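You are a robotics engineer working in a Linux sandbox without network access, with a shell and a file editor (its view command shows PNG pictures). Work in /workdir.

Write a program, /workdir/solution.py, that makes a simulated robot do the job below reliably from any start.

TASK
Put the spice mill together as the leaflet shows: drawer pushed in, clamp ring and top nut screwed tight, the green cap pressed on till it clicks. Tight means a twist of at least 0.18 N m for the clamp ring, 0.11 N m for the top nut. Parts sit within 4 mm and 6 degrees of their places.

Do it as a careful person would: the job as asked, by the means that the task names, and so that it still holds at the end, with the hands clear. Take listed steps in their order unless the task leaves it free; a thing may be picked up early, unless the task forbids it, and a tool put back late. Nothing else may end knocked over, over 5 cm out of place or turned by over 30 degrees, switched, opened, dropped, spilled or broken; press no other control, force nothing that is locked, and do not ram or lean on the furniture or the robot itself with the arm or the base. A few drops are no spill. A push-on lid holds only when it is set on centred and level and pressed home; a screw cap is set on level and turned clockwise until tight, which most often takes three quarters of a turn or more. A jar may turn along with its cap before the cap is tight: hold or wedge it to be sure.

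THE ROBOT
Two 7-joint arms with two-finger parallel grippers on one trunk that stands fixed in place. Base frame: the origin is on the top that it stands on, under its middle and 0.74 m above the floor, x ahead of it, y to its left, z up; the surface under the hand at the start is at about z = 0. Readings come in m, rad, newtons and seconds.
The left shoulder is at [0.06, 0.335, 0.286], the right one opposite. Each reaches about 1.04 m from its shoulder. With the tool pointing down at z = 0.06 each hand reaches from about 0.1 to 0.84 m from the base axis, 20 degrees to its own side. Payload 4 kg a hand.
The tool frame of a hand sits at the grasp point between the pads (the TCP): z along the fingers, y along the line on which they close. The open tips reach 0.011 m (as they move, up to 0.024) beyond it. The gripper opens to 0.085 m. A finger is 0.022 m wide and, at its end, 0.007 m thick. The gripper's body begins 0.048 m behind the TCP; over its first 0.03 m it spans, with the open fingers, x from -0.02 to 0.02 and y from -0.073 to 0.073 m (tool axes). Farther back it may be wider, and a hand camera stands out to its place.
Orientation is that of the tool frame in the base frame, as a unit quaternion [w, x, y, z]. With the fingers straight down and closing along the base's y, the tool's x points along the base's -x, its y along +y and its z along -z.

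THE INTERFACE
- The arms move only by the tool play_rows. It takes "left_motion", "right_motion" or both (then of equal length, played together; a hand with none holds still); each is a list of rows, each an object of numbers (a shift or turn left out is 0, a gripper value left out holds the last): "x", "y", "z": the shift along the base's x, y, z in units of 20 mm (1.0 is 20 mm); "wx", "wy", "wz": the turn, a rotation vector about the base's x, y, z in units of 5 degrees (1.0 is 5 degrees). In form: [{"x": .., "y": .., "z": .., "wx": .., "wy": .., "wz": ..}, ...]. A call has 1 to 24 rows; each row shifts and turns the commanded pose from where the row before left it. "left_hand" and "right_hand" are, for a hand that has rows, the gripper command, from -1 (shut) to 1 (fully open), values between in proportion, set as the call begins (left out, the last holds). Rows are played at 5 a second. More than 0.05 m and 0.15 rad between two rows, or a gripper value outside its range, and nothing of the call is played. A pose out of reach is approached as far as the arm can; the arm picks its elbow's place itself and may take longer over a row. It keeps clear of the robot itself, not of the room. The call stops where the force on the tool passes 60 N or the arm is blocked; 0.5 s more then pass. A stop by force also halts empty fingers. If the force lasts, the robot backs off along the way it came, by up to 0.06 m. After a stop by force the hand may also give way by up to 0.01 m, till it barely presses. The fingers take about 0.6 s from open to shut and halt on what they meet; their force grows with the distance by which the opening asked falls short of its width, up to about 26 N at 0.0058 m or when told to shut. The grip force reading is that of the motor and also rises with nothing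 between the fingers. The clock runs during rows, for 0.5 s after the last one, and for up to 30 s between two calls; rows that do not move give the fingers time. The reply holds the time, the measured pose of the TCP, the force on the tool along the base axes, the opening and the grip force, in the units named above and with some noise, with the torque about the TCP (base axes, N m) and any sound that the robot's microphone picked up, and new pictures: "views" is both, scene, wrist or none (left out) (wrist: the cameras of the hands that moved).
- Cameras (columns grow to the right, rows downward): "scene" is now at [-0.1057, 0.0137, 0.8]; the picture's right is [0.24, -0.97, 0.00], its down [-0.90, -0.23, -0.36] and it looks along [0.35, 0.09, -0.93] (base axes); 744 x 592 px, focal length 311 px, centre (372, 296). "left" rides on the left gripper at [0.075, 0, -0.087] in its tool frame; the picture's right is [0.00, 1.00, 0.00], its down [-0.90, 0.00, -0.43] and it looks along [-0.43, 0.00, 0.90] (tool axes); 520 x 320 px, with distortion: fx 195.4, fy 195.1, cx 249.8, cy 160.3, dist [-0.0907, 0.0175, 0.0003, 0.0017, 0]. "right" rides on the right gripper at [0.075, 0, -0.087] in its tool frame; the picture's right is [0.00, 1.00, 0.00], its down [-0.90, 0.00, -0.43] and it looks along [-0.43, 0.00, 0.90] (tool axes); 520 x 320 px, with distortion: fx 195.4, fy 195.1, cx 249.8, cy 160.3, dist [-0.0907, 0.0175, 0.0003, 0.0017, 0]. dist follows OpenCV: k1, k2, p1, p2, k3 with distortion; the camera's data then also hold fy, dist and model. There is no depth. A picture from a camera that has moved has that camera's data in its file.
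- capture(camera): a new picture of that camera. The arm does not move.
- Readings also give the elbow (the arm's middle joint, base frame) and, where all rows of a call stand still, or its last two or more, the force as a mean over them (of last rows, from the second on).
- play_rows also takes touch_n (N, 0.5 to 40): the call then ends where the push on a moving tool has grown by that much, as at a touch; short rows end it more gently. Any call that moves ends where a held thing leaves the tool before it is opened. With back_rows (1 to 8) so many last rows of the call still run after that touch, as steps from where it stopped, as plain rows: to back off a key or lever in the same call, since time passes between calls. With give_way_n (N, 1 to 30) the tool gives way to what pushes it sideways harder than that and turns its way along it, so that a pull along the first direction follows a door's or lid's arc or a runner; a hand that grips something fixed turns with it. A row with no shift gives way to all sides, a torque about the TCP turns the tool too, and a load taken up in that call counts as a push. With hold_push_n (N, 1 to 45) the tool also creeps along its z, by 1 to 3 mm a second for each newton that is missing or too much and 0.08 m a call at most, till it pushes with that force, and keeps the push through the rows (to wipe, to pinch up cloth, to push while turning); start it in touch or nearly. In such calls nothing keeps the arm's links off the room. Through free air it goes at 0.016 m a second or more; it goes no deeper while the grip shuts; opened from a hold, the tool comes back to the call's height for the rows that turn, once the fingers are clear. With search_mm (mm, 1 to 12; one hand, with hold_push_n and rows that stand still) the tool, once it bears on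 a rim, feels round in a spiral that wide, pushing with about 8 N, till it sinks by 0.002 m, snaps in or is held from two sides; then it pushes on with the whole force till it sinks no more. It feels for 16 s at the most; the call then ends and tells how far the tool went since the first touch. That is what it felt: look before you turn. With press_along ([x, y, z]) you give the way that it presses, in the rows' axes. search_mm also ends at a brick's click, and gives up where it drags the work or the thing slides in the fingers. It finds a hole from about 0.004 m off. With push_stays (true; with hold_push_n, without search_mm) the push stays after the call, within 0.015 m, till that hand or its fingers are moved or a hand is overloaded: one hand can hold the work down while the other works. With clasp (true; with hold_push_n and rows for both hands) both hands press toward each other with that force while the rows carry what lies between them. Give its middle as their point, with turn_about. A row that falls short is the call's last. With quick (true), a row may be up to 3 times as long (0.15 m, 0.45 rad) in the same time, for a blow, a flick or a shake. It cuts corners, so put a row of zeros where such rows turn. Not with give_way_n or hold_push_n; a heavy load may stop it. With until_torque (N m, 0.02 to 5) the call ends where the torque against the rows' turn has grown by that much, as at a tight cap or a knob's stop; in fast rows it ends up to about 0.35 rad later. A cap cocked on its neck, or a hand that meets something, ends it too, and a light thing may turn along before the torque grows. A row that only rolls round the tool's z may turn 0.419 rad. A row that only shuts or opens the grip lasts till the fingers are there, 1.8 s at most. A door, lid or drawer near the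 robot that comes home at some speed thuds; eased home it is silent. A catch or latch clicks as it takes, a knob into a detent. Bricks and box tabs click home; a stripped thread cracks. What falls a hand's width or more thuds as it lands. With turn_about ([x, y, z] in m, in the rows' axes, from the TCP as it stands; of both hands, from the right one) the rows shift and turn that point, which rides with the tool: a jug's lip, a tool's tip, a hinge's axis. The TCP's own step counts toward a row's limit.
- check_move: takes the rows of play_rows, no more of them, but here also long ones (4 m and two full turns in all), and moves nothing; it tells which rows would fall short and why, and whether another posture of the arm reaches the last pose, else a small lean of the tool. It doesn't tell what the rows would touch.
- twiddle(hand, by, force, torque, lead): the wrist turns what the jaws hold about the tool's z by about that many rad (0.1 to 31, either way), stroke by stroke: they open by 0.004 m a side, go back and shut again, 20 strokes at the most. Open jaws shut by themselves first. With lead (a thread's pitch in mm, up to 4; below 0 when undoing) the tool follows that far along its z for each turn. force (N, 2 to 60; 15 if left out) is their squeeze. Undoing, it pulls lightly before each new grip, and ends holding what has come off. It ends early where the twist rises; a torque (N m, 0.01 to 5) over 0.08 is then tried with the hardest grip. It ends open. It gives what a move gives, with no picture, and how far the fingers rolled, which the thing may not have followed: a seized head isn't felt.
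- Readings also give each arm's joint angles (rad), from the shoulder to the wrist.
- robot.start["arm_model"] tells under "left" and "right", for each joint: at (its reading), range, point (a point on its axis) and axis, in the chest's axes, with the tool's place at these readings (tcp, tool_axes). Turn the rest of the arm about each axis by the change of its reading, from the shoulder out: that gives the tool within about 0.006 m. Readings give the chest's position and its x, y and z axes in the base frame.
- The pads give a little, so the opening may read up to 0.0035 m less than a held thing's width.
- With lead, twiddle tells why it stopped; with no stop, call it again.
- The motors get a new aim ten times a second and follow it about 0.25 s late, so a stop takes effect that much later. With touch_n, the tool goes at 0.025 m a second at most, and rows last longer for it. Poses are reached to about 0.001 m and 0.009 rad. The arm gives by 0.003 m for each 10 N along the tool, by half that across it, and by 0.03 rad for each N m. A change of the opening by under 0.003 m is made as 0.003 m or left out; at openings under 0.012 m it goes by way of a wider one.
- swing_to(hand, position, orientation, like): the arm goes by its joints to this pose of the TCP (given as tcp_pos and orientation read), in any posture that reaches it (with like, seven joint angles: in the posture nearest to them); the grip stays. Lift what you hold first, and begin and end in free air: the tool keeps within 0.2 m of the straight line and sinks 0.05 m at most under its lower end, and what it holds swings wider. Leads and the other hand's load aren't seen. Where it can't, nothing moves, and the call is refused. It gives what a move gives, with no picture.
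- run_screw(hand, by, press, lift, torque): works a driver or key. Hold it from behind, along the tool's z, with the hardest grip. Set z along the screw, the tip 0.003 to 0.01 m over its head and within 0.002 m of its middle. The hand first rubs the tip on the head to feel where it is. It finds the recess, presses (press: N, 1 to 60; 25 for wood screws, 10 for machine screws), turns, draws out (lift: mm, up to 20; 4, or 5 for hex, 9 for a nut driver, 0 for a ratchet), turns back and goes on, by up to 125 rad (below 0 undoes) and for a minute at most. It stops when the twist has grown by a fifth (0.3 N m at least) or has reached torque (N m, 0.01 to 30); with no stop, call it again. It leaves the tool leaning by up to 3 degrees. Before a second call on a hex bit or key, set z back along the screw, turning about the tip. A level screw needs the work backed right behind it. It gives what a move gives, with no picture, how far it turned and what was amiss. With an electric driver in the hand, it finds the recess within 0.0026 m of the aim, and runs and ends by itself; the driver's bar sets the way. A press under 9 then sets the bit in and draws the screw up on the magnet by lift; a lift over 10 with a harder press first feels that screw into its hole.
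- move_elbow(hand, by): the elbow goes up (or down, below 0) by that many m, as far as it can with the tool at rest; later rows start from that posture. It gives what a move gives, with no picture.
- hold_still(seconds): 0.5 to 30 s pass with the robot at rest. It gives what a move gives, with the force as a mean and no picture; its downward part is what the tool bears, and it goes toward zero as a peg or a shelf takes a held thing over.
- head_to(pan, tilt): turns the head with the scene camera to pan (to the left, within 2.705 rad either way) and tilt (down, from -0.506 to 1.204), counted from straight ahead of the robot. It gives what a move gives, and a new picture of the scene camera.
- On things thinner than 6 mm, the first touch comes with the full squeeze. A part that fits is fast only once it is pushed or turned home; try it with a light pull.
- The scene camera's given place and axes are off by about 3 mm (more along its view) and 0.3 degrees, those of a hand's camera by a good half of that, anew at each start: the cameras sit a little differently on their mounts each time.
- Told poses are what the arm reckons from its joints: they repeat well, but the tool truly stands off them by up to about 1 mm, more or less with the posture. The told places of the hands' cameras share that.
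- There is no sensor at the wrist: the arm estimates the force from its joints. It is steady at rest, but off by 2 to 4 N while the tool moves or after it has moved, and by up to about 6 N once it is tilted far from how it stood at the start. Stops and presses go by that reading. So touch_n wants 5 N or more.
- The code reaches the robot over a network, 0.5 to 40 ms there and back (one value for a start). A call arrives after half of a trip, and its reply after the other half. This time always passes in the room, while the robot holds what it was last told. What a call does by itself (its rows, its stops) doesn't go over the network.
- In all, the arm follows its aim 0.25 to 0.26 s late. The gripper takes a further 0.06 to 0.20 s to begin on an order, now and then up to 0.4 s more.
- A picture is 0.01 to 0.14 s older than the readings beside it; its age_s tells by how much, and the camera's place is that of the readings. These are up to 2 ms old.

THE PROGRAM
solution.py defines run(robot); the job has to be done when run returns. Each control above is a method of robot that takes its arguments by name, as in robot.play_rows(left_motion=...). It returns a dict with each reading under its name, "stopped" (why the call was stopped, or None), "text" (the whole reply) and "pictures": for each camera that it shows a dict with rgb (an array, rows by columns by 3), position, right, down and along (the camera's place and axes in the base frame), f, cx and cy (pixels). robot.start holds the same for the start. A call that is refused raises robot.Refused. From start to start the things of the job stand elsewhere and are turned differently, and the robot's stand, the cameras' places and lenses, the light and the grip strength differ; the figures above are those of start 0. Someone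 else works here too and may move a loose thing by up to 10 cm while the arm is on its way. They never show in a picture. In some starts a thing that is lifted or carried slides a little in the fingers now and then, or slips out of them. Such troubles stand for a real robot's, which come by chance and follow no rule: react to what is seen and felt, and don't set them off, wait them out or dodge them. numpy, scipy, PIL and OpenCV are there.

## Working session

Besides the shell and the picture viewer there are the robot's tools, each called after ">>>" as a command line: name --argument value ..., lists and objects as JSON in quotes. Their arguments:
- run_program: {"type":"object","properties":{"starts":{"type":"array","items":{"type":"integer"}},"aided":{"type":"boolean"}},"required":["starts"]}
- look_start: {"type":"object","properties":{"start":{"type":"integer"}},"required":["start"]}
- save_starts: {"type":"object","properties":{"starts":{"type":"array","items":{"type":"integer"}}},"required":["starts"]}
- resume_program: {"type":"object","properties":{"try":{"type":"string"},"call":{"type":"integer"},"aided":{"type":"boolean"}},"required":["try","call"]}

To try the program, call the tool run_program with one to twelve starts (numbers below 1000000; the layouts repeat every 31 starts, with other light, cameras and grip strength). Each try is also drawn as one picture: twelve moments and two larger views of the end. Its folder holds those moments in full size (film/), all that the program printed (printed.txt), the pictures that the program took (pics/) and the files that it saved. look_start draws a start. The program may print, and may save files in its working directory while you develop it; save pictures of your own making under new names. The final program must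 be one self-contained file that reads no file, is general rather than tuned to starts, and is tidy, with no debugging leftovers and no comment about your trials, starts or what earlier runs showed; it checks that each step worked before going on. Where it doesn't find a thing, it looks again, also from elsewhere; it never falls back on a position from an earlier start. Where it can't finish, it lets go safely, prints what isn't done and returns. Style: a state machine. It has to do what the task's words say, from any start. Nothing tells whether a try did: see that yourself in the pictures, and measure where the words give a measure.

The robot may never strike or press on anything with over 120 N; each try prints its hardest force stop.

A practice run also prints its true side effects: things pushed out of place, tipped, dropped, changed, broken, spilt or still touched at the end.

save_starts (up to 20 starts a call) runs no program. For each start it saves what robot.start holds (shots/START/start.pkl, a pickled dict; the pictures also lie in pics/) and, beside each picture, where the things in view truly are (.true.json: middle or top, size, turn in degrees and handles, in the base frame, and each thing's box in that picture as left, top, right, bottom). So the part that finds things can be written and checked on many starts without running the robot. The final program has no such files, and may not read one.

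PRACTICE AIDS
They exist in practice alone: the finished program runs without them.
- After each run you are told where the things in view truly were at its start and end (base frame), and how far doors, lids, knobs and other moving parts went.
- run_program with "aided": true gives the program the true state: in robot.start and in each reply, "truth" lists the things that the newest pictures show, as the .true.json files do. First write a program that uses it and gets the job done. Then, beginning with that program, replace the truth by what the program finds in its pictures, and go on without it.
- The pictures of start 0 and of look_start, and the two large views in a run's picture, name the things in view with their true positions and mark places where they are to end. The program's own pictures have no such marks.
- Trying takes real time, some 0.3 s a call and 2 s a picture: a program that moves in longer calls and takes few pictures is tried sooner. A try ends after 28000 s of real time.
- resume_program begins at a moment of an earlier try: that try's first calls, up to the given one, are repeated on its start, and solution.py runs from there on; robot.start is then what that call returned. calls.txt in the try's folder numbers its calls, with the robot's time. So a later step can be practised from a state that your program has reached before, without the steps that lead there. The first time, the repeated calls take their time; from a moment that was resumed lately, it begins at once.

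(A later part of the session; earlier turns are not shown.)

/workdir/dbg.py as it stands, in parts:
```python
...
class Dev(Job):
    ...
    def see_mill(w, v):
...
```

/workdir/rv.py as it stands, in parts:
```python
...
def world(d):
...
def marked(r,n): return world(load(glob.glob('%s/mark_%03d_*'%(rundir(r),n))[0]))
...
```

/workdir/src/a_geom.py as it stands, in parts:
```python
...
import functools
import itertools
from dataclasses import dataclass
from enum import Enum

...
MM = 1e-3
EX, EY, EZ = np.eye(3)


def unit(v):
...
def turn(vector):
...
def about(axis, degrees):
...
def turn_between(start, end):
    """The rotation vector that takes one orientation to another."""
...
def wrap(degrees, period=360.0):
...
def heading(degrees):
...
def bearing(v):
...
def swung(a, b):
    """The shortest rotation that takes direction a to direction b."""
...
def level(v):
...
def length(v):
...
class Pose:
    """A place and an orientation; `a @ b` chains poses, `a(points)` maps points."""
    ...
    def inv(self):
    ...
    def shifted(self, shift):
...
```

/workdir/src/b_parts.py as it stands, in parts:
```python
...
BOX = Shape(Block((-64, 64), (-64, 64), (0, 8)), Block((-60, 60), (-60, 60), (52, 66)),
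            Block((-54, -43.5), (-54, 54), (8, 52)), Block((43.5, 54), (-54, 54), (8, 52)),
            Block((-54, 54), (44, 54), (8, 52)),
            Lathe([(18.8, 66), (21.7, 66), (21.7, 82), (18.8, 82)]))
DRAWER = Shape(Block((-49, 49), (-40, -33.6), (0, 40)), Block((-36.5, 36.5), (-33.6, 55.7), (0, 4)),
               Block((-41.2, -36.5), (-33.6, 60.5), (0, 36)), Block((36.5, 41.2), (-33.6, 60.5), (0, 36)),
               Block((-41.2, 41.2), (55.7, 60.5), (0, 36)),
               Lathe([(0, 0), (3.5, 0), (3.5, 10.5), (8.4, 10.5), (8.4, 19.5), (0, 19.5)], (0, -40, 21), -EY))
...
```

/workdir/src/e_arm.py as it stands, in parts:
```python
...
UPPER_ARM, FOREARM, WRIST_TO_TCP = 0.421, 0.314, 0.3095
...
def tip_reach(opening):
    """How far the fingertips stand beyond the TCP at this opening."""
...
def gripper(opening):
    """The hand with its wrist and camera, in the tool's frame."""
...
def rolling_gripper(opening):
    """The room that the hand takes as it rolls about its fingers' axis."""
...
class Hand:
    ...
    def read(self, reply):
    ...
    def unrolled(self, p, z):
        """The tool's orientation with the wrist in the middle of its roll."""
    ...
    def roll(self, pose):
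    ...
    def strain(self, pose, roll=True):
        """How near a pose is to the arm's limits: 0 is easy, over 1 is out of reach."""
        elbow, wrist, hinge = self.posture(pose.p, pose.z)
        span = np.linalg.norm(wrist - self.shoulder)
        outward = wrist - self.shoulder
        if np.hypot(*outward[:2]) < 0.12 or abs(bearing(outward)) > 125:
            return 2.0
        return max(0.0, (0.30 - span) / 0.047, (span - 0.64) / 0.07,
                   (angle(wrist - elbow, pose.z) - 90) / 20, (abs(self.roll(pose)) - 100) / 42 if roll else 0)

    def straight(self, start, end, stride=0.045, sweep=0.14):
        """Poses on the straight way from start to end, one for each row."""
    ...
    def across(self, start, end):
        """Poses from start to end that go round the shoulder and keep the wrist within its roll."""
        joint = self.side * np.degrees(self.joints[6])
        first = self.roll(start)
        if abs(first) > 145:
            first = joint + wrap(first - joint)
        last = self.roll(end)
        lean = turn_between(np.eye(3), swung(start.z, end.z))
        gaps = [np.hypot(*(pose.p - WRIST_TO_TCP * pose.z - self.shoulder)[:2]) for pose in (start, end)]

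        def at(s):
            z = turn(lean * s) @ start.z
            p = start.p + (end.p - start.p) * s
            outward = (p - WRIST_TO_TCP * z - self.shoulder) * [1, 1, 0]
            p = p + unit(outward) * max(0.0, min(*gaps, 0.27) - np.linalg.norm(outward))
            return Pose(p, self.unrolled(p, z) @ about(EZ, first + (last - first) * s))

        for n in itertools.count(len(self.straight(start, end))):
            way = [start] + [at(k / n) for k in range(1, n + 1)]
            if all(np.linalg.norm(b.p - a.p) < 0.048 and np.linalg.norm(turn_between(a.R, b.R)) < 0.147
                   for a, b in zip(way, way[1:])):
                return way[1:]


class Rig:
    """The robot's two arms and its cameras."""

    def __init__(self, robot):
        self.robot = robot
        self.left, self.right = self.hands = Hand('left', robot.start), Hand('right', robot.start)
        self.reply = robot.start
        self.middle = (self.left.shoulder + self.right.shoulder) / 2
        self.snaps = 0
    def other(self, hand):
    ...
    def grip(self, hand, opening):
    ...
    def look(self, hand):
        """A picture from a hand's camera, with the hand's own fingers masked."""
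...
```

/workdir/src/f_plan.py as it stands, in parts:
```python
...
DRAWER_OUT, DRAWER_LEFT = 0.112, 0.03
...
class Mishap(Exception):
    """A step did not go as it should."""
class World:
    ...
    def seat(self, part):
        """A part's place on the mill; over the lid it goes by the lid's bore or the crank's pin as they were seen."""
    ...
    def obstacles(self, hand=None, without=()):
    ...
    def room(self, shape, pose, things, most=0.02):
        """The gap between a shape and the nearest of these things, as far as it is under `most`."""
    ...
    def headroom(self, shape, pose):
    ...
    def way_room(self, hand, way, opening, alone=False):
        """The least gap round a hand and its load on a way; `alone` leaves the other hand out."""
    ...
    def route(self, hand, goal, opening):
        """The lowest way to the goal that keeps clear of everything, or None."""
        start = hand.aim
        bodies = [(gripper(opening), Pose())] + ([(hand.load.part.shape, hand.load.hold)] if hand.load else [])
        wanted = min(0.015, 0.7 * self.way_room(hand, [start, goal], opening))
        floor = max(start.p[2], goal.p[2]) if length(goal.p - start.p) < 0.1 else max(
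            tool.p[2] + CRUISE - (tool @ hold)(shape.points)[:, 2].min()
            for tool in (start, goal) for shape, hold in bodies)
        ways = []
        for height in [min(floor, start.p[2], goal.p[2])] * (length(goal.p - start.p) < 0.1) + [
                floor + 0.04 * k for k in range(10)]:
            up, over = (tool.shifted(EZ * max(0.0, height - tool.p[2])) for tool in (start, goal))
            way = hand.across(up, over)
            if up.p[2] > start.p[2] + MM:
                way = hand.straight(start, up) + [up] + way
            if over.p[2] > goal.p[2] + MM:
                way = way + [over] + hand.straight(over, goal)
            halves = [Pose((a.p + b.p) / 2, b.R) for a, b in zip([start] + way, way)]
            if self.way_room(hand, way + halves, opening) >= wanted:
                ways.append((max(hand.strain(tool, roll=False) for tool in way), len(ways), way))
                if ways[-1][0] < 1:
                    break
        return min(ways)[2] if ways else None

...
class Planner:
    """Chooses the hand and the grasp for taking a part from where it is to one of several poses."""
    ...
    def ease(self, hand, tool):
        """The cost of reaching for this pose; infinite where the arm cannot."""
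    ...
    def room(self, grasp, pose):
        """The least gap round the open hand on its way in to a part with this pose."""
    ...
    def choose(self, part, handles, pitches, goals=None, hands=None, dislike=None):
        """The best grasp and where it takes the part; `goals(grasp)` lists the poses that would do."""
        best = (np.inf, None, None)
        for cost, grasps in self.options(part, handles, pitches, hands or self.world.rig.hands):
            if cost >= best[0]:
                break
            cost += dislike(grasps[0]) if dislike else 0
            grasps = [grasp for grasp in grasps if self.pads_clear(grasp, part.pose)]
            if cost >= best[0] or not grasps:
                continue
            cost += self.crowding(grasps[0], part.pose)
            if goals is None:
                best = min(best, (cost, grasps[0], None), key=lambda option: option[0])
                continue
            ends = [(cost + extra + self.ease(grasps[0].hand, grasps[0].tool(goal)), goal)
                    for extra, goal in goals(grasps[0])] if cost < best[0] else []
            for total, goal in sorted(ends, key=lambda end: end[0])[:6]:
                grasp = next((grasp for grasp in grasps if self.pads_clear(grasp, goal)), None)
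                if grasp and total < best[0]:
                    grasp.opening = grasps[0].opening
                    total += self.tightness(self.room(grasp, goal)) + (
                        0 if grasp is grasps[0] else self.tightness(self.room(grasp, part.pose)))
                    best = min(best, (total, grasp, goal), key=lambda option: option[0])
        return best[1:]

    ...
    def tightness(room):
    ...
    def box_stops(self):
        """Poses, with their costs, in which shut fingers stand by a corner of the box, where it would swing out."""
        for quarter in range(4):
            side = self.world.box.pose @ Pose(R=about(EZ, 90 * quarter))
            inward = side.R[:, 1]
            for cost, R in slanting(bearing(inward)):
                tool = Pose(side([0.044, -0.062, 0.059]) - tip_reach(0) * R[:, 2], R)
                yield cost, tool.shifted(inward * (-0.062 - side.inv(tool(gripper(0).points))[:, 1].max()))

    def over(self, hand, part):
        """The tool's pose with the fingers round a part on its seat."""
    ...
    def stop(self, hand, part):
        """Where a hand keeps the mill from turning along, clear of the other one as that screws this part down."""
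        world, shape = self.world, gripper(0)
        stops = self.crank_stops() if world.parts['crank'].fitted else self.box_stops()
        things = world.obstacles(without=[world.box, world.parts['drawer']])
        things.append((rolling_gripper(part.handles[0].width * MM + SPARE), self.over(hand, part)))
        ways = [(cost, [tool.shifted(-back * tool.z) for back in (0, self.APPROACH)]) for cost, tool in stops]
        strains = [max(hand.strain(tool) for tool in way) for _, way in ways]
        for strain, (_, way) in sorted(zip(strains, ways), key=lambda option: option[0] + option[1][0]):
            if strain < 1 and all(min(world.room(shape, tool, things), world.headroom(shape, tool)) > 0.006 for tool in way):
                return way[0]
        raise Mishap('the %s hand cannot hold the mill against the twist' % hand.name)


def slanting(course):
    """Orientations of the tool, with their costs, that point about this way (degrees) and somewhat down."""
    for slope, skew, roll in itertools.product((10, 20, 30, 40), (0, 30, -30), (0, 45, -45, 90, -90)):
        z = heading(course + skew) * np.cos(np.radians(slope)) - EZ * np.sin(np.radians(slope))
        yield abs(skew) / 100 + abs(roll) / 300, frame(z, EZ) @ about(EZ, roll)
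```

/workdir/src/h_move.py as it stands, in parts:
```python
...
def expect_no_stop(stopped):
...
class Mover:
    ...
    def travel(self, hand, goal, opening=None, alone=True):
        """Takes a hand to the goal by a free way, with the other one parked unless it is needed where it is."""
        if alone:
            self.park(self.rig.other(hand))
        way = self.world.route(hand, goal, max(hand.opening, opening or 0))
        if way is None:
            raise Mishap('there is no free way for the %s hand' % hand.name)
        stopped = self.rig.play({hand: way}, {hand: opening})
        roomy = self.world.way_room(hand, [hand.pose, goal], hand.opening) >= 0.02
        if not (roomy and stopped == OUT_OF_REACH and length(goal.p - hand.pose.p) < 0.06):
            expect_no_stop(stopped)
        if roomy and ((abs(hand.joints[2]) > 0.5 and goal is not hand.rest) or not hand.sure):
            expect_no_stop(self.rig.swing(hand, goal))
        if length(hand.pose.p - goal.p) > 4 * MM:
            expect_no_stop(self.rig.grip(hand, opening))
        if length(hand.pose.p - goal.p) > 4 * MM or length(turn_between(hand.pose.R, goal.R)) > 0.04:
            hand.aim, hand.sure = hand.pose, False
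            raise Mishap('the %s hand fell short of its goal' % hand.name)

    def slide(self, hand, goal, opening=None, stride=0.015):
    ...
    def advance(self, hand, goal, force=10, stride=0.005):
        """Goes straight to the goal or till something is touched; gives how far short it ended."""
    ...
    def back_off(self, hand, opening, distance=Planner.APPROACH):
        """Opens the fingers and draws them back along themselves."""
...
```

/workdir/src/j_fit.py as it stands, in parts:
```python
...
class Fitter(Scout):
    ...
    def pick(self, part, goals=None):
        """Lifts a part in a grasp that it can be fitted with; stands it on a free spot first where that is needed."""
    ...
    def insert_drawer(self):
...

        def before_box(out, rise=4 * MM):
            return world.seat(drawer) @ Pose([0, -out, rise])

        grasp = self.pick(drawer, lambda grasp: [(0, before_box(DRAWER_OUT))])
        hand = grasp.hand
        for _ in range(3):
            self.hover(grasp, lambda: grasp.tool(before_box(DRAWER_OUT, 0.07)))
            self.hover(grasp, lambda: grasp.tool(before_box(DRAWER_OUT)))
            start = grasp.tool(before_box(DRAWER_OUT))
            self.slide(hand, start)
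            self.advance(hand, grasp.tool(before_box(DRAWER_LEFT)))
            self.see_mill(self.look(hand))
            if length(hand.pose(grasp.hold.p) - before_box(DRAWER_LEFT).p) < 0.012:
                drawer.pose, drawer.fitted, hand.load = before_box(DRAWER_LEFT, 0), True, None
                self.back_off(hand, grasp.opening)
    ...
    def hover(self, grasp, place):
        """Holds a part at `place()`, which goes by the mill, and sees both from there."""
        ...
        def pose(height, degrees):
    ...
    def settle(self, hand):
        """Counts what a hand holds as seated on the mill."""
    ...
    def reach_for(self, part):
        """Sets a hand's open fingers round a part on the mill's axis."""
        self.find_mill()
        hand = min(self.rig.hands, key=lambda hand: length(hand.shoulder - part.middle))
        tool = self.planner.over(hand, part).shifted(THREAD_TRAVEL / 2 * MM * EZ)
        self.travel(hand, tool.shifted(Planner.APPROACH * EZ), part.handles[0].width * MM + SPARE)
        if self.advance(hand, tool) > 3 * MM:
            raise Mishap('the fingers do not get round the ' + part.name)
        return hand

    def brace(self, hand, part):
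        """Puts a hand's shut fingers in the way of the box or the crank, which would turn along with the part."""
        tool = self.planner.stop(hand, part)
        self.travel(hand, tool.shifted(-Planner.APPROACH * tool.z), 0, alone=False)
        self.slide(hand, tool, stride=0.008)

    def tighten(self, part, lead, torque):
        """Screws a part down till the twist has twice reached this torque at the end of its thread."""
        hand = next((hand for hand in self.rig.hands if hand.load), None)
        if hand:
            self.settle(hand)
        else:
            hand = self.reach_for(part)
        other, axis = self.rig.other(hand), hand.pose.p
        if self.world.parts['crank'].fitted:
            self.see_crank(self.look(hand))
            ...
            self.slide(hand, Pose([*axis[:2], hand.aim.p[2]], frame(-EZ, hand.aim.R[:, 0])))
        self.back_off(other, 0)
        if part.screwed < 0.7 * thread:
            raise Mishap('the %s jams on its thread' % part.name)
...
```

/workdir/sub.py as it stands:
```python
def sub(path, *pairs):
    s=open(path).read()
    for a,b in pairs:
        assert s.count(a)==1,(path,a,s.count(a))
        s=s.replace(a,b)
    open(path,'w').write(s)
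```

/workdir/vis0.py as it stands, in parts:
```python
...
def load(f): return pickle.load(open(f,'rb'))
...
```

```bash
cd /workdir; python3 - <<'E'
from sub import sub
sub('src/f_plan.py',("itertools.product((10, 20, 30, 40), (0, 30, -30), (0, 45, -45, 90, -90)):","itertools.product(range(10, 56, 9), (0, 25, -25, 50, -50), range(-135, 181, 45)):"))
E
cat > t.py <<'E'
from rv import *
for r,n in (('029_start8',435),('029_start2',167)):
    w=marked(r,n); h=next(h for h in w.rig.hands if h.load); w.settle(h); t=time.time(); W=w.world; part=W.parts['clamp ring']
    for o in w.rig.hands:
      things=W.obstacles(without=[W.box,W.parts['drawer']]); roll=[(rolling_gripper(0.068),w.planner.over(o,part))]
      rows=[]
      for c,tool in w.planner.box_stops():
        s=max(o.strain(tool),o.strain(tool.shifted(-.045*tool.z)))
        if s<1: rows.append((s,c,W.box.pose.inv(tool.p)*1e3,np.round(tool.z*10),min(W.room(gripper(0),x,things) for x in (tool,tool.shifted(-.045*tool.z)))*1e3,W.room(gripper(0),tool,roll)*1e3,W.headroom(gripper(0),tool)*1e3))
      ok=[r for r in rows if min(r[4:])>6]
      for r in sorted(ok,key=lambda r:r[0]+r[1])[:4]: print('%.2f %.2f %s %s %.0f %.0f %.0f'%r)
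      print(o.name,len(rows),len(ok), W.box.pose.yaw,time.time()-t)
E
python3 t.py
```

```text
0.00 0.50 [85.9 26.4 66.9] [ 9.  4. -3.] 14 6 49
0.00 0.65 [ 60.4 -94.7  70.4] [ 7.  5. -5.] 20 20 44
0.00 0.65 [  58.9 -103.3   73.6] [ 7.  5. -6.] 14 20 50
0.00 0.70 [86.5 36.9 76.5] [ 4.  5. -7.] 20 12 51
left 355 36 -104.71025198248363 1.45802640914917
0.00 0.25 [87.8 52.2 73.6] [-1.  8. -6.] 20 11 50
0.00 0.40 [87.6 52.2 73.6] [-1.  8. -6.] 9 16 50
0.00 0.40 [88.2 51.1 76.5] [-1.  7. -7.] 12 11 51
0.00 0.40 [103.   49.9  78.9] [-1.  6. -8.] 15 12 53
right 341 86 -104.71025198248363 2.8189382553100586
0.00 0.40 [88.2 51.1 76.5] [ 6.  4. -7.] 9 12 51
0.00 0.40 [103.   49.9  78.9] [ 5.  3. -8.] 20 12 52
0.24 0.25 [87.8 52.2 73.6] [ 6.  5. -6.] 6 11 50
0.00 0.55 [86.1 51.1 76.5] [ 6.  4. -7.] 9 8 53
left 349 25 -169.20116778215166 1.5575952529907227
0.00 0.15 [-44.   88.3  73.6] [-1.  8. -6.] 7 13 50
0.00 0.30 [-44.   85.8  73.6] [-1.  8. -6.] 8 12 51
0.15 0.25 [-52.2  87.8  73.6] [-5.  6. -6.] 13 11 50
0.00 0.40 [-51.1  88.2  76.5] [-4.  6. -7.] 6 12 51
right 351 97 -169.20116778215166 3.034057378768921
```

```bash
cd /workdir; python3 - <<'E'
from sub import sub
sub('src/f_plan.py',
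("""        for quarter in range(4):
            side = self.world.box.pose @ Pose(R=about(EZ, 90 * quarter))
            inward = side.R[:, 1]
            for cost, R in slanting(bearing(inward)):
                tool = Pose(side([0.044, -0.062, 0.059]) - tip_reach(0) * R[:, 2], R)
                yield cost, tool.shifted(inward * (-0.062 - side.inv(tool(gripper(0).points))[:, 1].max()))
""","""        tips = np.array(list(itertools.product((-0.011, 0.011), (-0.007, 0.007), [tip_reach(0)])))
        for quarter in range(4):
            side = self.world.box.pose @ Pose(R=about(EZ, 90 * quarter))
            for cost, R in slanting(bearing(side.R[:, 1])):
                ahead = tips @ R.T @ side.R[:, 1]
                yield cost, Pose(side([0.044, -0.062, 0.058]) - R @ tips[ahead > ahead.max() - MM].mean(0), R)
"""),
("""        things = world.obstacles(without=[world.box, world.parts['drawer']])
        things.append(""","""        things = world.obstacles(without=[world.box, world.parts['drawer']])
        mill = [(BOX, world.box.pose), (DRAWER, world.parts['drawer'].pose)]
        things.append("""),
("""        ways = [(cost, [tool.shifted(-back * tool.z) for back in (0, self.APPROACH)]) for cost, tool in stops]
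        strains = [max(hand.strain(tool) for tool in way) for _, way in ways]
        for strain, (_, way) in sorted(zip(strains, ways), key=lambda option: option[0] + option[1][0]):
            if strain < 1 and all(min(world.room(shape, tool, things), world.headroom(shape, tool)) > 0.006 for tool in way):
                return way[0]
        raise Mishap('the %s hand cannot hold the mill against the twist' % hand.name)
""","""        best = (np.inf, None)
        for cost, tool in stops:
            cost += self.ease(hand, tool)
            if cost < best[0] and world.room(shape, tool, mill) > 0:
                way = [tool, tool.shifted(-self.APPROACH * tool.z)]
                room = min(min(world.room(shape, pose, things), world.headroom(shape, pose)) for pose in way)
                best = min(best, (cost + self.tightness(room - 4 * MM), tool), key=lambda option: option[0])
        return best[1]
"""),
('''"""Where a hand keeps the mill from turning along, clear of the other one as that screws this part down."""''',
 '''"""Where a hand can keep the mill from turning along while the other one screws this part down, or None."""'''))
sub('src/j_fit.py',
("""        tool = self.planner.stop(hand, part)
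        self.travel(hand, tool.shifted(-Planner.APPROACH * tool.z), 0, alone=False)
        self.slide(hand, tool, stride=0.008)
""","""        tool = self.planner.stop(hand, part)
        if tool:
            self.travel(hand, tool.shifted(-Planner.APPROACH * tool.z), 0, alone=False)
            self.slide(hand, tool, stride=0.008)
"""),
("""        self.back_off(other, 0)
""","""        if not other.resting:
            self.back_off(other, 0)
"""),
("""        hand = min(self.rig.hands, key=lambda hand: length(hand.shoulder - part.middle))
        tool = self.planner.over(""","""        hand = min(self.rig.hands, key=lambda hand: length(hand.shoulder - part.middle)
                   + (self.planner.stop(self.rig.other(hand), part) is None))
        tool = self.planner.over("""),
("""        def before_box(out, rise=4 * MM):
            return world.seat(drawer) @ Pose([0, -out, rise])

        grasp = self.pick(drawer, lambda grasp: [(0, before_box(DRAWER_OUT))])
        hand = grasp.hand
        for _ in range(3):
            self.hover(grasp, lambda: grasp.tool(before_box(DRAWER_OUT, 0.07)))
            self.hover(grasp, lambda: grasp.tool(before_box(DRAWER_OUT)))
            start = grasp.tool(before_box(DRAWER_OUT))
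            self.slide(hand, start)
            self.advance(hand, grasp.tool(before_box(DRAWER_LEFT)))
            self.see_mill(self.look(hand))
            if length(hand.pose(grasp.hold.p) - before_box(DRAWER_LEFT).p) < 0.012:
""","""        def before_box(out, rise):
            return world.seat(drawer) @ Pose([0, -out, rise * MM])

        grasp = self.pick(drawer, lambda grasp: [(0, before_box(DRAWER_OUT, 0))])
        hand = grasp.hand
        self.hover(grasp, lambda: grasp.tool(before_box(DRAWER_OUT, 70)))
        for rise in (3, 6, 0.5, 3):
            self.hover(grasp, lambda: grasp.tool(before_box(DRAWER_OUT, rise)))
            start = grasp.tool(before_box(DRAWER_OUT, rise))
            self.slide(hand, start)
            self.advance(hand, grasp.tool(before_box(DRAWER_LEFT, rise)))
            self.see_mill(self.look(hand))
            if length(hand.pose(grasp.hold.p) - before_box(DRAWER_LEFT, rise).p) < 0.012:
"""))
E
cat > t.py <<'E'
from rv import *
for r,n in (('029_start8',435),('029_start2',167)):
    w=marked(r,n); h=next(h for h in w.rig.hands if h.load); w.settle(h); t=time.time(); W=w.world; part=W.parts['clamp ring']
    for o in w.rig.hands:
      tool=w.planner.stop(o,part); print(o.name,W.box.pose.inv(tool.p)*1e3,tool.z,o.roll(tool),o.strain(tool),time.time()-t, W.route(o,tool.shifted(-.045*tool.z),0.085) is not None)
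E
python3 t.py; grep -n "stopped in row\|#14[89]" runs/029_start8/joints.txt | sed -n 1,12p | cut -c1-170
```

```text
left [ 53.3 -86.4  66.9] [ 0.7  0.5 -0.5] -71.87194808022315 0.0 1.0281879901885986 True
right [ 43.5 -89.1  63.2] [ 0.7 -0.6 -0.5] 32.202358339705896 0.0 34.126986265182495 True
left [88. 44. 67.] [ 0.6  0.5 -0.6] -21.2086529796722 0.0 0.9112756252288818 True
right [-46.8  88.   66.6] [-0.1  0.7 -0.7] 48.512394164929525 0.0 11.204306840896606 True
57:58 189.0 288 play l 8 [298.9   8.9 102.5] [ 51  29  -3 112   2  39  95] [-1.3  1.9 -5.4] 0.0444 stopped in row 8 (left hand): the force on the tool changed by as much 
90:91 275.4 433 play l 15 [369.9 386.   73.8] [ 13  27  11 131  24  26  65] [-2.7  1.8  1.5] 0.0 stopped in row 15 (left hand): the held thing left the tool; the commande
147:148 431.9 714 play l 17 [147.4 -28.6  84.6] [ 48  33 -37 119  32  36 -33] [-0.5  1.2 -1.4] 0.0067 stopped in row 5 (left hand): the force on the tool changed by as mu
155:156 439.8 731 play l 17 [151.6 -28.7  87.8] [ 49  33 -37 118  31  38 -32] [ 1.   1.1 -0.5] 0.0072 stopped in row 5 (left hand): the force on the tool changed by as mu
163:164 448.0 751 play l 17 [160.1 -29.3  86.6] [ 51  33 -34 118  32  38 -33] [ 0.5  1.5 -0.1] 0.0072 stopped in row 6 (left hand): the force on the tool changed by as mu
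168:169 458.2 774 play l 8 [330.9 331.5  72.5] [  3  22   2 137   3  20  -5] [-0.9  1.3  1.6] 0.0067 stopped in row 8 (left hand): the force on the tool changed by as muc
248:249 683.8 1137 play l 17 [166.4 -28.3  83.1] [ 46  35 -39 118  36  38 -36] [ 0.3  1.  -0.9] 0.0067 stopped in row 5 (left hand): the force on the tool changed by as m
256:257 692.0 1157 play l 17 [177.4 -26.2  83.3] [ 45  34 -38 118  36  38 -34] [-0.9  1.4 -0.6] 0.0072 stopped in row 6 (left hand): the force on the tool changed by as m
264:265 700.0 1181 play l 17 [183.7 -24.4  83.7] [ 45  34 -37 118  35  38 -33] [-1.8  1.6  0.2] 0.0072 stopped in row 5 (left hand): the force on the tool changed by as m
269:270 710.7 1208 play l 8 [347.  335.7  71.7] [  2  23   2 134   3  23 -33] [-1.6 -0.5  0.1] 0.0067 stopped in row 8 (left hand): the force on the tool changed by as mu
319:320 851.9 1446 play l 8 [321.   10.4 102.7] [ 61  30  14 110 -11  41 -25] [-1.1  2.6 -4.1] 0.0449 stopped in row 8 (left hand): the force on the tool changed by as mu
394:395 1034.2 1682 play r 11 [320.4  11.3 117. ] [ 57  30   6 106  -4  45  11] [ 1.  -1.3  0.7] 0.036 stopped in row 10 (right hand): the force on the tool changed by as
```

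```bash
cd /workdir; python3 - <<'E'
from sub import sub
sub('src/f_plan.py',
("""        for cost, tool in stops:
            cost += self.ease(hand, tool)
            if cost < best[0] and world.room(shape, tool, mill) > 0:
                way = [tool, tool.shifted(-self.APPROACH * tool.z)]
                room = min(min(world.room(shape, pose, things), world.headroom(shape, pose)) for pose in way)
                best = min(best, (cost + self.tightness(room - 4 * MM), tool), key=lambda option: option[0])
""","""        for cost, tool in sorted(((cost + self.ease(hand, tool), tool) for cost, tool in stops), key=first):
            if cost < best[0]:
                way = [tool, tool.shifted(-self.APPROACH * tool.z)]
                room = min(min(world.room(shape, pose, things, 0.012), world.headroom(shape, pose)) for pose in way)
                if room > 5 * MM and world.room(shape, tool, mill, MM) > 0:
                    best = min(best, (cost + self.tightness(room), tool), key=first)
"""))
import re,glob
for f in glob.glob('src/*.py'):
    s=open(f).read()
    s=s.replace('key=lambda option: option[0])','key=first)').replace('key=lambda end: end[0])','key=first)')
    open(f,'w').write(s)
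sub('src/a_geom.py',("import itertools\n","import itertools\nimport operator\n"),("EX, EY, EZ = np.eye(3)\n","EX, EY, EZ = np.eye(3)\nfirst = operator.itemgetter(0)\n"))
E
grep -n "first" src/*.py | grep -v "key=first"
```

```text
src/a_geom.py:19:first = operator.itemgetter(0)
src/e_arm.py:115:        first = self.roll(start)
src/e_arm.py:116:        if abs(first) > 145:
src/e_arm.py:117:            first = joint + wrap(first - joint)
src/e_arm.py:127:            return Pose(p, self.unrolled(p, z) @ about(EZ, first + (last - first) * s))
src/e_arm.py:159:        for first in range(0, count, 24):
src/e_arm.py:163:                for k in range(first, min(first + 24, count)):
src/e_arm.py:170:                if grips and grips.get(hand) is not None and first == 0:
src/f_plan.py:193:    first = bearing(part.pose.R.T @ np.cross(EZ, part.pose.z)) if part.pose.tilt > 3 else 0
src/f_plan.py:194:    for side in first + np.arange(0, 360, 15) if handle.wall is None else (handle.wall, handle.wall + 180):
src/f_plan.py:204:    """Poses of the part in a tool so turned, the firmest first."""
src/g_find.py:77:        """Places near the centre where edges of the part's colour run all ways, the likeliest first."""
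src/j_fit.py:59:        """Lifts a part in a grasp that it can be fitted with; stands it on a free spot first where that is needed."""
src/j_fit.py:234:        """Brings a part just over where it first may touch the mill; gives the tool's pose with the part seated."""
src/k_job.py:36:    """The state machine. A state that meets a mishap leads to RECOVER, which goes back to the first open step."""
```

```bash
cd /workdir; sed -i 's/key=first)/key=by_cost)/; s/^first = operator/by_cost = operator/' src/*.py; python3 t.py; ./mk dev "SKIP=()"
```

```text
left [ 52.  -85.3  70.4] [ 0.7  0.5 -0.6] -70.94089593296411 0.0 0.8057947158813477 True
right [88.5 48.7 63.8] [-0.1  0.8 -0.6] -97.30860791919883 0.0 15.328731536865234 True
left [88. 44. 67.] [ 0.6  0.5 -0.6] -21.2086529796722 0.0 0.6774981021881104 True
right [-41.2  88.   66.6] [-0.1  0.7 -0.7] -41.87077626667671 0.0 10.490728855133057 True
```

```bash
cd /workdir; cat > t.py <<'E'
from rv import *
import cProfile,pstats
for r,n in (('029_start8',435),):
    w=marked(r,n); h=next(h for h in w.rig.hands if h.load); w.settle(h); W=w.world; part=W.parts['clamp ring']
    o=w.rig.other(h); tool=w.planner.stop(o,part)
    pr=cProfile.Profile(); pr.enable(); way=W.route(o,tool.shifted(-.045*tool.z),0.085); pr.disable()
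    pstats.Stats(pr).sort_stats('cumtime').print_stats(12)
    for p in way: print(p.p*1e3,p.z,round(o.roll(p)),round(o.strain(p),2))
    t=time.time(); w.planner.stop(h,part); print(time.time()-t)
E
python3 t.py | cut -c1-150
```

```text
         37668509 function calls (37655692 primitive calls) in 25.536 seconds

   Ordered by: cumulative time
   List reduced from 160 to 12 due to restriction <12>

   ncalls  tottime  percall  cumtime  percall filename:lineno(function)
        1    0.005    0.005   25.536   25.536 all.py:942(route)
       10    0.119    0.012   23.518    2.352 all.py:715(across)
    74274    1.014    0.000   20.576    0.000 all.py:725(at)
    74294    0.359    0.000   17.049    0.000 all.py:683(unrolled)
    74566    0.798    0.000    7.544    0.000 all.py:673(posture)
    74304    0.262    0.000    5.809    0.000 all.py:66(swung)
   446834    1.144    0.000    3.318    0.000 all.py:22(unit)
     1335    0.008    0.000    2.806    0.002 {built-in method builtins.all}


[179.8 672.7 364.9] [ 0.  0. -1.] 160 1.43
[179.8 672.7 399.8] [ 0.  0. -1.] 160 1.43
[179.8 672.7 434.8] [ 0.  0. -1.] 160 1.43
[179.8 672.7 434.8] [-0. -0. -1.] 160 1.43
[180.  666.9 434.8] [ 0.  0. -1.] 158 1.39
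[180.1 661.  434.8] [ 0.  0. -1.] 157 1.35
[180.2 655.2 434.8] [ 0.  0. -1.] 155 1.31
[180.4 649.4 434.8] [ 0.  0. -1.] 154 1.28
[180.5 643.5 434.8] [ 0.  0. -1.] 152 1.24
[180.6 637.7 434.8] [ 0.  0. -1.] 150 1.2
[180.8 631.9 434.8] [ 0.  0. -1.] 149 1.16
[180.9 626.  434.8] [ 0.  0. -1.] 147 1.12
[181.  620.2 434.8] [ 0.1  0.  -1. ] 146 1.09
[181.1 614.4 434.8] [ 0.1  0.  -1. ] 144 1.05
[181.3 608.5 434.8] [ 0.1  0.  -1. ] 142 1.01
[181.4 602.7 434.8] [ 0.1  0.1 -1. ] 141 0.97
[183.6 601.9 434.8] [ 0.1  0.1 -1. ] 139 0.93
[186.6 602.9 434.8] [ 0.1  0.1 -1. ] 138 0.89
[189.6 603.8 434.8] [ 0.1  0.1 -1. ] 136 0.86
[192.6 604.6 434.8] [ 0.1  0.1 -1. ] 134 0.82
[195.7 605.4 434.8] [ 0.1  0.1 -1. ] 133 0.78
[199.  606.2 434.8] [ 0.1  0.1 -1. ] 131 0.74
[202.2 607.  434.8] [ 0.1  0.1 -1. ] 130 0.7
[205.6 607.6 434.8] [ 0.1  0.1 -1. ] 128 0.66
[209.1 608.3 434.8] [ 0.1  0.1 -1. ] 126 0.63
[212.7 608.8 434.8] [ 0.1  0.1 -1. ] 125 0.59
[216.4 609.3 434.8] [ 0.1  0.1 -1. ] 123 0.55
[220.3 609.7 434.8] [ 0.1  0.1 -1. ] 121 0.51
[224.2 610.  434.8] [ 0.2  0.1 -1. ] 120 0.47
[228.4 610.2 434.8] [ 0.2  0.1 -1. ] 118 0.43
[232.8 610.2 434.8] [ 0.2  0.1 -1. ] 117 0.4
[237.3 610.1 434.8] [ 0.2  0.1 -1. ] 115 0.36
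[242.1 609.9 434.8] [ 0.2  0.1 -1. ] 113 0.32
[247.2 609.4 434.8] [ 0.2  0.1 -1. ] 112 0.28
[252.6 608.7 434.8] [ 0.2  0.1 -1. ] 110 0.24
[258.3 607.7 434.8] [ 0.2  0.1 -1. ] 109 0.21
[264.5 606.3 434.8] [ 0.2  0.1 -1. ] 107 0.17
[271.1 604.5 434.8] [ 0.2  0.1 -1. ] 105 0.13
[278.2 602.2 434.8] [ 0.2  0.2 -1. ] 104 0.09
[286.  599.3 434.8] [ 0.2  0.2 -1. ] 102 0.05
[294.4 595.5 434.8] [ 0.2  0.2 -1. ] 101 0.01
[303.7 590.7 434.8] [ 0.2  0.2 -1. ] 99 0.0
[313.9 584.6 434.8] [ 0.2  0.2 -1. ] 97 0.0
[325.2 576.7 434.8] [ 0.2  0.2 -1. ] 96 0.0
[337.6 566.6 434.8] [ 0.2  0.2 -1. ] 94 0.0
[351.1 553.5 434.8] [ 0.3  0.2 -0.9] 93 0.0
[365.6 536.5 434.8] [ 0.3  0.2 -0.9] 91 0.0
[380.6 514.6 434.8] [ 0.3  0.2 -0.9] 89 0.0
[395.2 486.4 434.8] [ 0.3  0.2 -0.9] 88 0.0
[407.4 451.2 434.8] [ 0.3  0.2 -0.9] 86 0.0
[414.7 409.3 434.8] [ 0.3  0.2 -0.9] 85 0.0
[414.5 362.7 434.8] [ 0.3  0.2 -0.9] 83 0.0
[405.3 315.6 434.8] [ 0.3  0.2 -0.9] 81 0.0
[388.2 272.6 434.8] [ 0.3  0.2 -0.9] 80 0.0
[366.2 237.1 434.8] [ 0.3  0.2 -0.9] 78 0.0
[342.6 209.8 434.8] [ 0.3  0.2 -0.9] 76 0.0
[319.9 189.9 434.8] [ 0.3  0.2 -0.9] 75 0.08
[299.5 175.8 434.8] [ 0.3  0.2 -0.9] 73 0.19
[281.7 166.1 434.8] [ 0.3  0.2 -0.9] 72 0.28
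[266.5 159.4 434.8] [ 0.3  0.2 -0.9] 70 0.35
[253.6 155.  434.8] [ 0.3  0.2 -0.9] 68 0.42
[242.8 152.  434.8] [ 0.3  0.2 -0.9] 67 0.47
[233.7 150.2 434.8] [ 0.4  0.2 -0.9] 65 0.52
[226.  149.2 434.8] [ 0.4  0.3 -0.9] 64 0.56
[219.5 148.7 434.8] [ 0.4  0.3 -0.9] 62 0.6
[214.  148.7 434.8] [ 0.4  0.3 -0.9] 60 0.63
[209.4 149.  434.8] [ 0.4  0.3 -0.9] 59 0.66
[205.5 149.5 434.8] [ 0.4  0.3 -0.9] 57 0.68
[202.2 150.1 434.8] [ 0.4  0.3 -0.9] 56 0.7
[199.4 150.9 434.8] [ 0.4  0.3 -0.9] 54 0.72
[197.  151.8 434.8] [ 0.4  0.3 -0.9] 52 0.74
[195.  152.8 434.8] [ 0.4  0.3 -0.9] 51 0.76
[193.4 153.8 434.8] [ 0.4  0.3 -0.9] 49 0.78
[192.  154.9 434.8] [ 0.4  0.3 -0.9] 48 0.79
[190.9 156.  434.8] [ 0.4  0.3 -0.9] 46 0.81
[190.  157.1 434.8] [ 0.4  0.3 -0.9] 44 0.82
[189.4 158.3 434.8] [ 0.4  0.3 -0.9] 43 0.83
[188.9 159.5 434.8] [ 0.4  0.3 -0.8] 41 0.84
[188.5 160.6 434.8] [ 0.4  0.3 -0.8] 40 0.85
[188.3 161.8 434.8] [ 0.4  0.3 -0.8] 38 0.86
[188.2 163.  434.8] [ 0.4  0.3 -0.8] 36 0.87
[188.3 164.2 434.8] [ 0.5  0.3 -0.8] 35 0.88
[188.4 165.3 434.8] [ 0.5  0.3 -0.8] 33 0.89
[188.6 166.5 434.8] [ 0.5  0.3 -0.8] 31 0.9
[188.9 167.7 434.8] [ 0.5  0.3 -0.8] 30 0.91
[189.3 168.8 434.8] [ 0.5  0.3 -0.8] 28 0.92
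[189.7 170.  434.8] [ 0.5  0.3 -0.8] 27 0.92
[190.2 171.2 434.8] [ 0.5  0.3 -0.8] 25 0.93
[190.8 172.3 434.8] [ 0.5  0.3 -0.8] 23 0.94
[191.2 171.2 434.8] [ 0.5  0.4 -0.8] 22 0.94
[191.3 165.3 434.8] [ 0.5  0.4 -0.8] 20 0.94
[191.5 159.5 434.8] [ 0.5  0.4 -0.8] 19 0.94
[191.6 153.7 434.8] [ 0.5  0.4 -0.8] 17 0.94
[191.7 147.8 434.8] [ 0.5  0.4 -0.8] 15 0.95
[191.9 142.  434.8] [ 0.5  0.4 -0.8] 14 0.95
[192.  136.2 434.8] [ 0.5  0.4 -0.8] 12 0.96
[192.1 130.3 434.8] [ 0.5  0.4 -0.8] 11 0.96
[192.3 124.5 434.8] [ 0.5  0.4 -0.8] 9 0.97
[192.4 118.7 434.8] [ 0.5  0.4 -0.8] 7 0.97
[192.5 112.8 434.8] [ 0.5  0.4 -0.7] 6 0.98
[192.7 107.  434.8] [ 0.5  0.4 -0.7] 4 0.99
[192.8 101.2 434.8] [ 0.6  0.4 -0.7] 3 1.0
[192.9  95.3 434.8] [ 0.6  0.4 -0.7] 1 1.01
[193.   89.5 434.8] [ 0.6  0.4 -0.7] -1 1.02
[193.2  83.7 434.8] [ 0.6  0.4 -0.7] -2 1.03
[193.3  77.8 434.8] [ 0.6  0.4 -0.7] -4 1.04
[193.4  72.  434.8] [ 0.6  0.4 -0.7] -5 1.05
[193.6  66.2 434.8] [ 0.6  0.4 -0.7] -7 1.07
[193.7  60.3 434.8] [ 0.6  0.4 -0.7] -9 1.08
[193.8  54.5 434.8] [ 0.6  0.4 -0.7] -10 1.09
[194.   48.7 434.8] [ 0.6  0.4 -0.7] -12 1.11
[194.1  42.9 434.8] [ 0.6  0.4 -0.7] -13 1.13
[194.2  37.  434.8] [ 0.6  0.4 -0.7] -15 1.14
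[194.4  31.2 434.8] [ 0.6  0.4 -0.7] -17 1.16
[194.5  25.4 434.8] [ 0.6  0.4 -0.7] -18 1.18
[194.6  19.5 434.8] [ 0.6  0.4 -0.7] -20 1.2
[194.8  13.7 434.8] [ 0.6  0.4 -0.7] -22 1.21
[194.9   7.9 434.8] [ 0.6  0.4 -0.6] -23 1.23
[195.    2.  434.8] [ 0.6  0.4 -0.6] -25 1.25
[195.2  -3.8 434.8] [ 0.6  0.4 -0.6] -26 1.28
[195.3  -9.6 434.8] [ 0.6  0.4 -0.6] -28 1.3
[195.4 -15.5 434.8] [ 0.6  0.5 -0.6] -30 1.32
[195.6 -21.3 434.8] [ 0.6  0.5 -0.6] -31 1.34
[195.7 -27.1 434.8] [ 0.6  0.5 -0.6] -33 1.37
[195.8 -33.  434.8] [ 0.6  0.5 -0.6] -34 1.39
[196.  -38.8 434.8] [ 0.7  0.5 -0.6] -36 1.41
[196.  -38.8 434.8] [ 0.7  0.5 -0.6] -36 1.41
[196.  -38.8 394.1] [ 0.7  0.5 -0.6] -43 1.16
[196.  -38.8 353.5] [ 0.7  0.5 -0.6] -49 0.9
[196.  -38.8 312.8] [ 0.7  0.5 -0.6] -54 0.65
[196.  -38.8 272.2] [ 0.7  0.5 -0.6] -59 0.41
[196.  -38.8 231.5] [ 0.7  0.5 -0.6] -63 0.17
[196.  -38.8 190.9] [ 0.7  0.5 -0.6] -66 0.0
[196.  -38.8 150.2] [ 0.7  0.5 -0.6] -69 0.0
[196.  -38.8 109.5] [ 0.7  0.5 -0.6] -71 0.0
0.5392129421234131
```

```bash
cd /workdir; ls runs/029_start8/film; python3 -c "
from PIL import Image
import glob
for f in sorted(glob.glob('runs/029_start8/film/*'))[:20]: print(f, Image.open(f).size)"; python3 - <<'E'
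import json,glob,numpy as np
P=[]
for s in range(16):
    f=glob.glob('/workdir/shots/%d/pics/*scene*.true.json'%s)
    d=json.load(open(f[0])); d=d if isinstance(d,list) else d.get('things',d)
    for t in d:
        c=t.get('centre') or t.get('middle')
        if c and c[0]<0.13: print(s,t['name'],c,t.get('tilt'))
E
```

```text
00_0s.png
01_36s.png
02_96s.png
03_145s.png
04_189s.png
05_270s.png
06_361s.png
07_538s.png
08_669s.png
09_929s.png
10_1089s.png
11_1252s.png
runs/029_start8/film/00_0s.png (640, 400)
runs/029_start8/film/01_36s.png (640, 400)
runs/029_start8/film/02_96s.png (640, 400)
runs/029_start8/film/03_145s.png (640, 400)
runs/029_start8/film/04_189s.png (640, 400)
runs/029_start8/film/05_270s.png (640, 400)
runs/029_start8/film/06_361s.png (640, 400)
runs/029_start8/film/07_538s.png (640, 400)
runs/029_start8/film/08_669s.png (640, 400)
runs/029_start8/film/09_929s.png (640, 400)
runs/029_start8/film/10_1089s.png (640, 400)
runs/029_start8/film/11_1252s.png (640, 400)
2 knob cap [0.1, -0.105, 0.007] 0
8 knob cap [0.054, -0.135, 0.007] 0
15 top nut [0.095, -0.204, 0.009] 0
```

View /workdir/runs/029_start8/film.png

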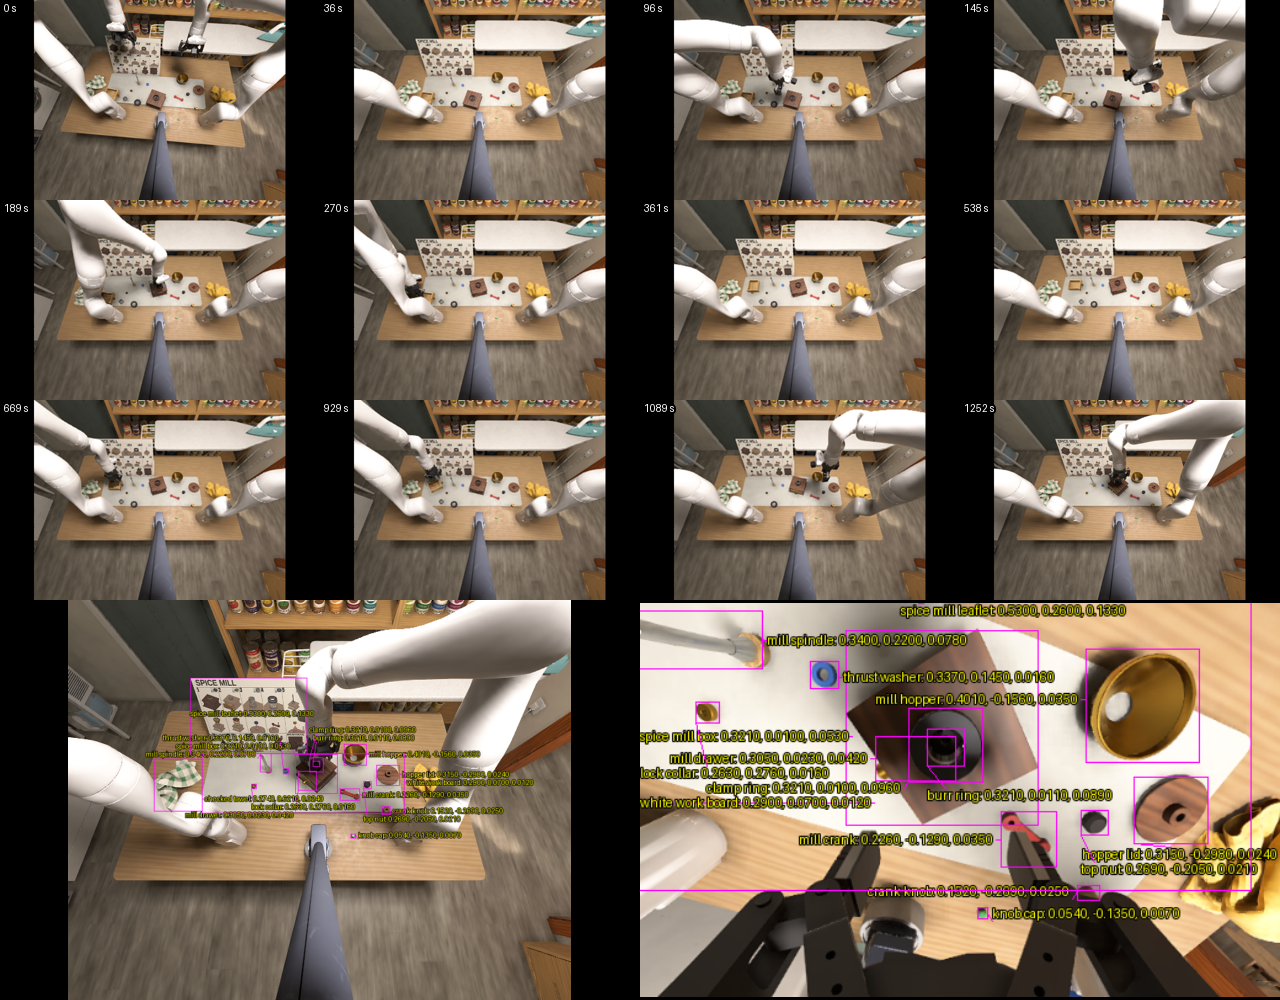

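```bash
cd /workdir; python3 - <<'E'
from sub import sub
s=open('src/e_arm.py').read()
i=s.index("        joint = self.side * np.degrees(self.joints[6])"); j=s.index("class Rig:")
s=s[:i]+'''        joint = self.side * np.degrees(self.joints[6])
        first, last = self.roll(start), self.roll(end)
        if abs(first) > 145:
            first = joint + wrap(first - joint)
        lean = turn_between(np.eye(3), swung(start.z, end.z))
        ends = [level(pose.p - WRIST_TO_TCP * pose.z - self.shoulder) for pose in (start, end)]
        radii, bearings = [length(end) for end in ends], [bearing(end) for end in ends]
        chord = np.linalg.norm(np.linspace(*ends, 20), axis=1)
        circling = chord.min() < min(*radii, 0.27) - 0.01 or abs(bearings[1] - bearings[0]) > 180

        def at(s):
            z = turn(lean * s) @ start.z
            p = start.p + (end.p - start.p) * s
            if circling:
                radius = np.interp(s, (0, 1), radii) - max(0.0, np.mean(radii) - 0.3) * np.sin(np.pi * s)
                p = level(self.shoulder + WRIST_TO_TCP * z) + radius * heading(np.interp(s, (0, 1), bearings)) + p[2] * EZ
            return Pose(p, self.unrolled(p, z) @ about(EZ, first + (last - first) * s))

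        count = len(self.straight(start, end))
        for _ in range(5):
            way = [at(k / count) for k in range(1, count + 1)]
            excess = max(max(length(b.p - a.p) / 0.048, length(turn_between(a.R, b.R)) / 0.147)
                         for a, b in zip([start] + way, way))
            if excess < 1:
                break
            count = int(count * min(excess, 2.5)) + 1
        return way


'''+s[j:]
open('src/e_arm.py','w').write(s)
sub('src/e_arm.py',
("""        return max(0.0, (0.30 - span) / 0.047, (span - 0.64) / 0.07,
""","""        by_mast = (-self.side * bearing(outward) - 72) / 22 if self.side * wrist[1] < 0.14 else 0
        return max(0.0, (0.30 - span) / 0.047, (span - 0.64) / 0.07, by_mast,
"""))
E
cat > t.py <<'E'
from rv import *
for r,n in (('029_start8',435),('029_start2',167)):
    w=marked(r,n); h=next(h for h in w.rig.hands if h.load); w.settle(h); W=w.world; part=W.parts['clamp ring']
    o=w.rig.other(h); o.aim=o.pose=o.rest; t=time.time(); tool=w.planner.stop(o,part); print(time.time()-t)
    way=W.route(o,tool.shifted(-.045*tool.z),0.085); print(time.time()-t,len(way))
    for p in way[::4]: print(p.p*1e3,p.z,round(o.roll(p)),round(o.strain(p),2))
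    for name in ('cap','top nut','knob','crank','hopper','spindle','lid','thrust washer','lock collar'):
        p=W.parts[name]; t=time.time(); g,_=w.planner.choose(p,p.fitting_handles,[0]) if p.pose.tilt<2 else (None,0); print(name,g and g.hand.name,g and round(g.hand.strain(g.tool(p.pose)),2),round(time.time()-t,1))
E
python3 t.py | cut -c1-150
```

```text
0.8706116676330566Traceback (most recent call last):
  File "/workdir/t.py", line 5, in <module>
    way=W.route(o,tool.shifted(-.045*tool.z),0.085); print(time.time()-t,len(way))
                                                                         ~~~^^^^^
TypeError: object of type 'NoneType' has no len()
```

```bash
cd /workdir; python3 - <<'E'
from sub import sub
sub('src/h_move.py',
("""        way = self.world.route(hand, goal, max(hand.opening, opening or 0))
""","""        if opening is not None and opening < hand.opening - 0.01:
            expect_no_stop(self.rig.grip(hand, opening))
        way = self.world.route(hand, goal, max(hand.opening, opening or 0))
"""))
sub('src/f_plan.py',("        wanted = min(0.015, 0.7 * self.way_room(hand, [start, goal], opening))\n",
"        at_ends = self.way_room(hand, [start, goal], opening)\n        wanted = min(0.015, 0.7 * at_ends, at_ends - MM)\n"))
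E
sed -i 's/,0.085); print/,0.0); print/' t.py; python3 t.py | cut -c1-150
```

```text
0.8489313125610352
1.618837833404541 101
[180.  672.6 373.8] [ 0.  0. -1.] 40 0.0
[188.4 667.3 461.5] [ 0.  0. -1.] 40 0.6
[218.6 645.  461.5] [ 0.  0. -1.] 41 0.5
[244.2 621.2 461.5] [ 0.   0.1 -1. ] 42 0.42
[265.7 597.1 461.5] [ 0.   0.1 -1. ] 42 0.34
[283.8 573.5 461.5] [ 0.   0.1 -1. ] 43 0.28
[299.3 550.7 461.5] [ 0.   0.1 -1. ] 44 0.23
[313.3 529.  461.5] [ 0.   0.2 -1. ] 45 0.2
[326.5 508.2 461.5] [ 0.1  0.2 -1. ] 45 0.17
[339.9 487.7 461.5] [ 0.1  0.2 -1. ] 46 0.16
[353.8 466.9 461.5] [ 0.1  0.2 -1. ] 47 0.17
[368.8 444.8 461.5] [ 0.1  0.3 -1. ] 47 0.19
[384.5 420.5 461.5] [ 0.1  0.3 -1. ] 48 0.22
[400.8 392.8 461.5] [ 0.1  0.3 -0.9] 49 0.28
[416.7 360.9 461.5] [ 0.1  0.3 -0.9] 50 0.36
[431.4 324.  461.5] [ 0.1  0.4 -0.9] 50 0.47
[443.3 281.6 461.5] [ 0.1  0.4 -0.9] 51 0.62
[451.1 233.8 461.5] [ 0.1  0.4 -0.9] 52 0.8
[453.  180.6 461.5] [ 0.1  0.4 -0.9] 53 1.03
[447.4 122.9 461.5] [ 0.1  0.5 -0.9] 53 1.32
[433.   61.9 461.5] [ 0.1  0.5 -0.9] 54 1.71
[408.3  -1.1 461.5] [ 0.1  0.5 -0.8] 55 2.33
[372.4 -64.  461.5] [ 0.1  0.5 -0.8] 56 2.76
[ 337.8 -109.8  461.5] [ 0.1  0.6 -0.8] 56 2.84
[ 337.8 -109.8  290.5] [ 0.1  0.6 -0.8] 21 1.54
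[ 337.8 -109.8  119.6] [ 0.1  0.6 -0.8] 8 0.36
cap left 0.83 0.0
top nut left 0.0 0.0
knob left 0.41 0.1
crank right 0.0 0.0
hopper right 0.0 0.1
spindle left 0.0 0.0
lid right 0.69 0.0
thrust washer left 0.0 0.0
lock collar right 0.1 0.0
0.623967170715332
0.6911056041717529 17
[188.5 632.5 316.9] [-0.  -0.1 -1. ] 39 0.0
[221.8 472.4 264.4] [-0.2 -0.3 -0.9] 35 0.0
[255.2 312.2 211.9] [-0.4 -0.5 -0.8] 31 0.0
[288.5 152.1 159.4] [-0.5 -0.7 -0.5] 28 0.0
[296.8 112.   96.1] [-0.6 -0.7 -0.5] 30 0.0
cap left 0.57 0.0
top nut None None 0.0
knob None None 0.0
crank left 0.11 0.0
hopper None None 0.0
spindle left 0.0 0.0
lid right 0.39 0.0
thrust washer right 0.0 0.0
lock collar None None 0.0
```

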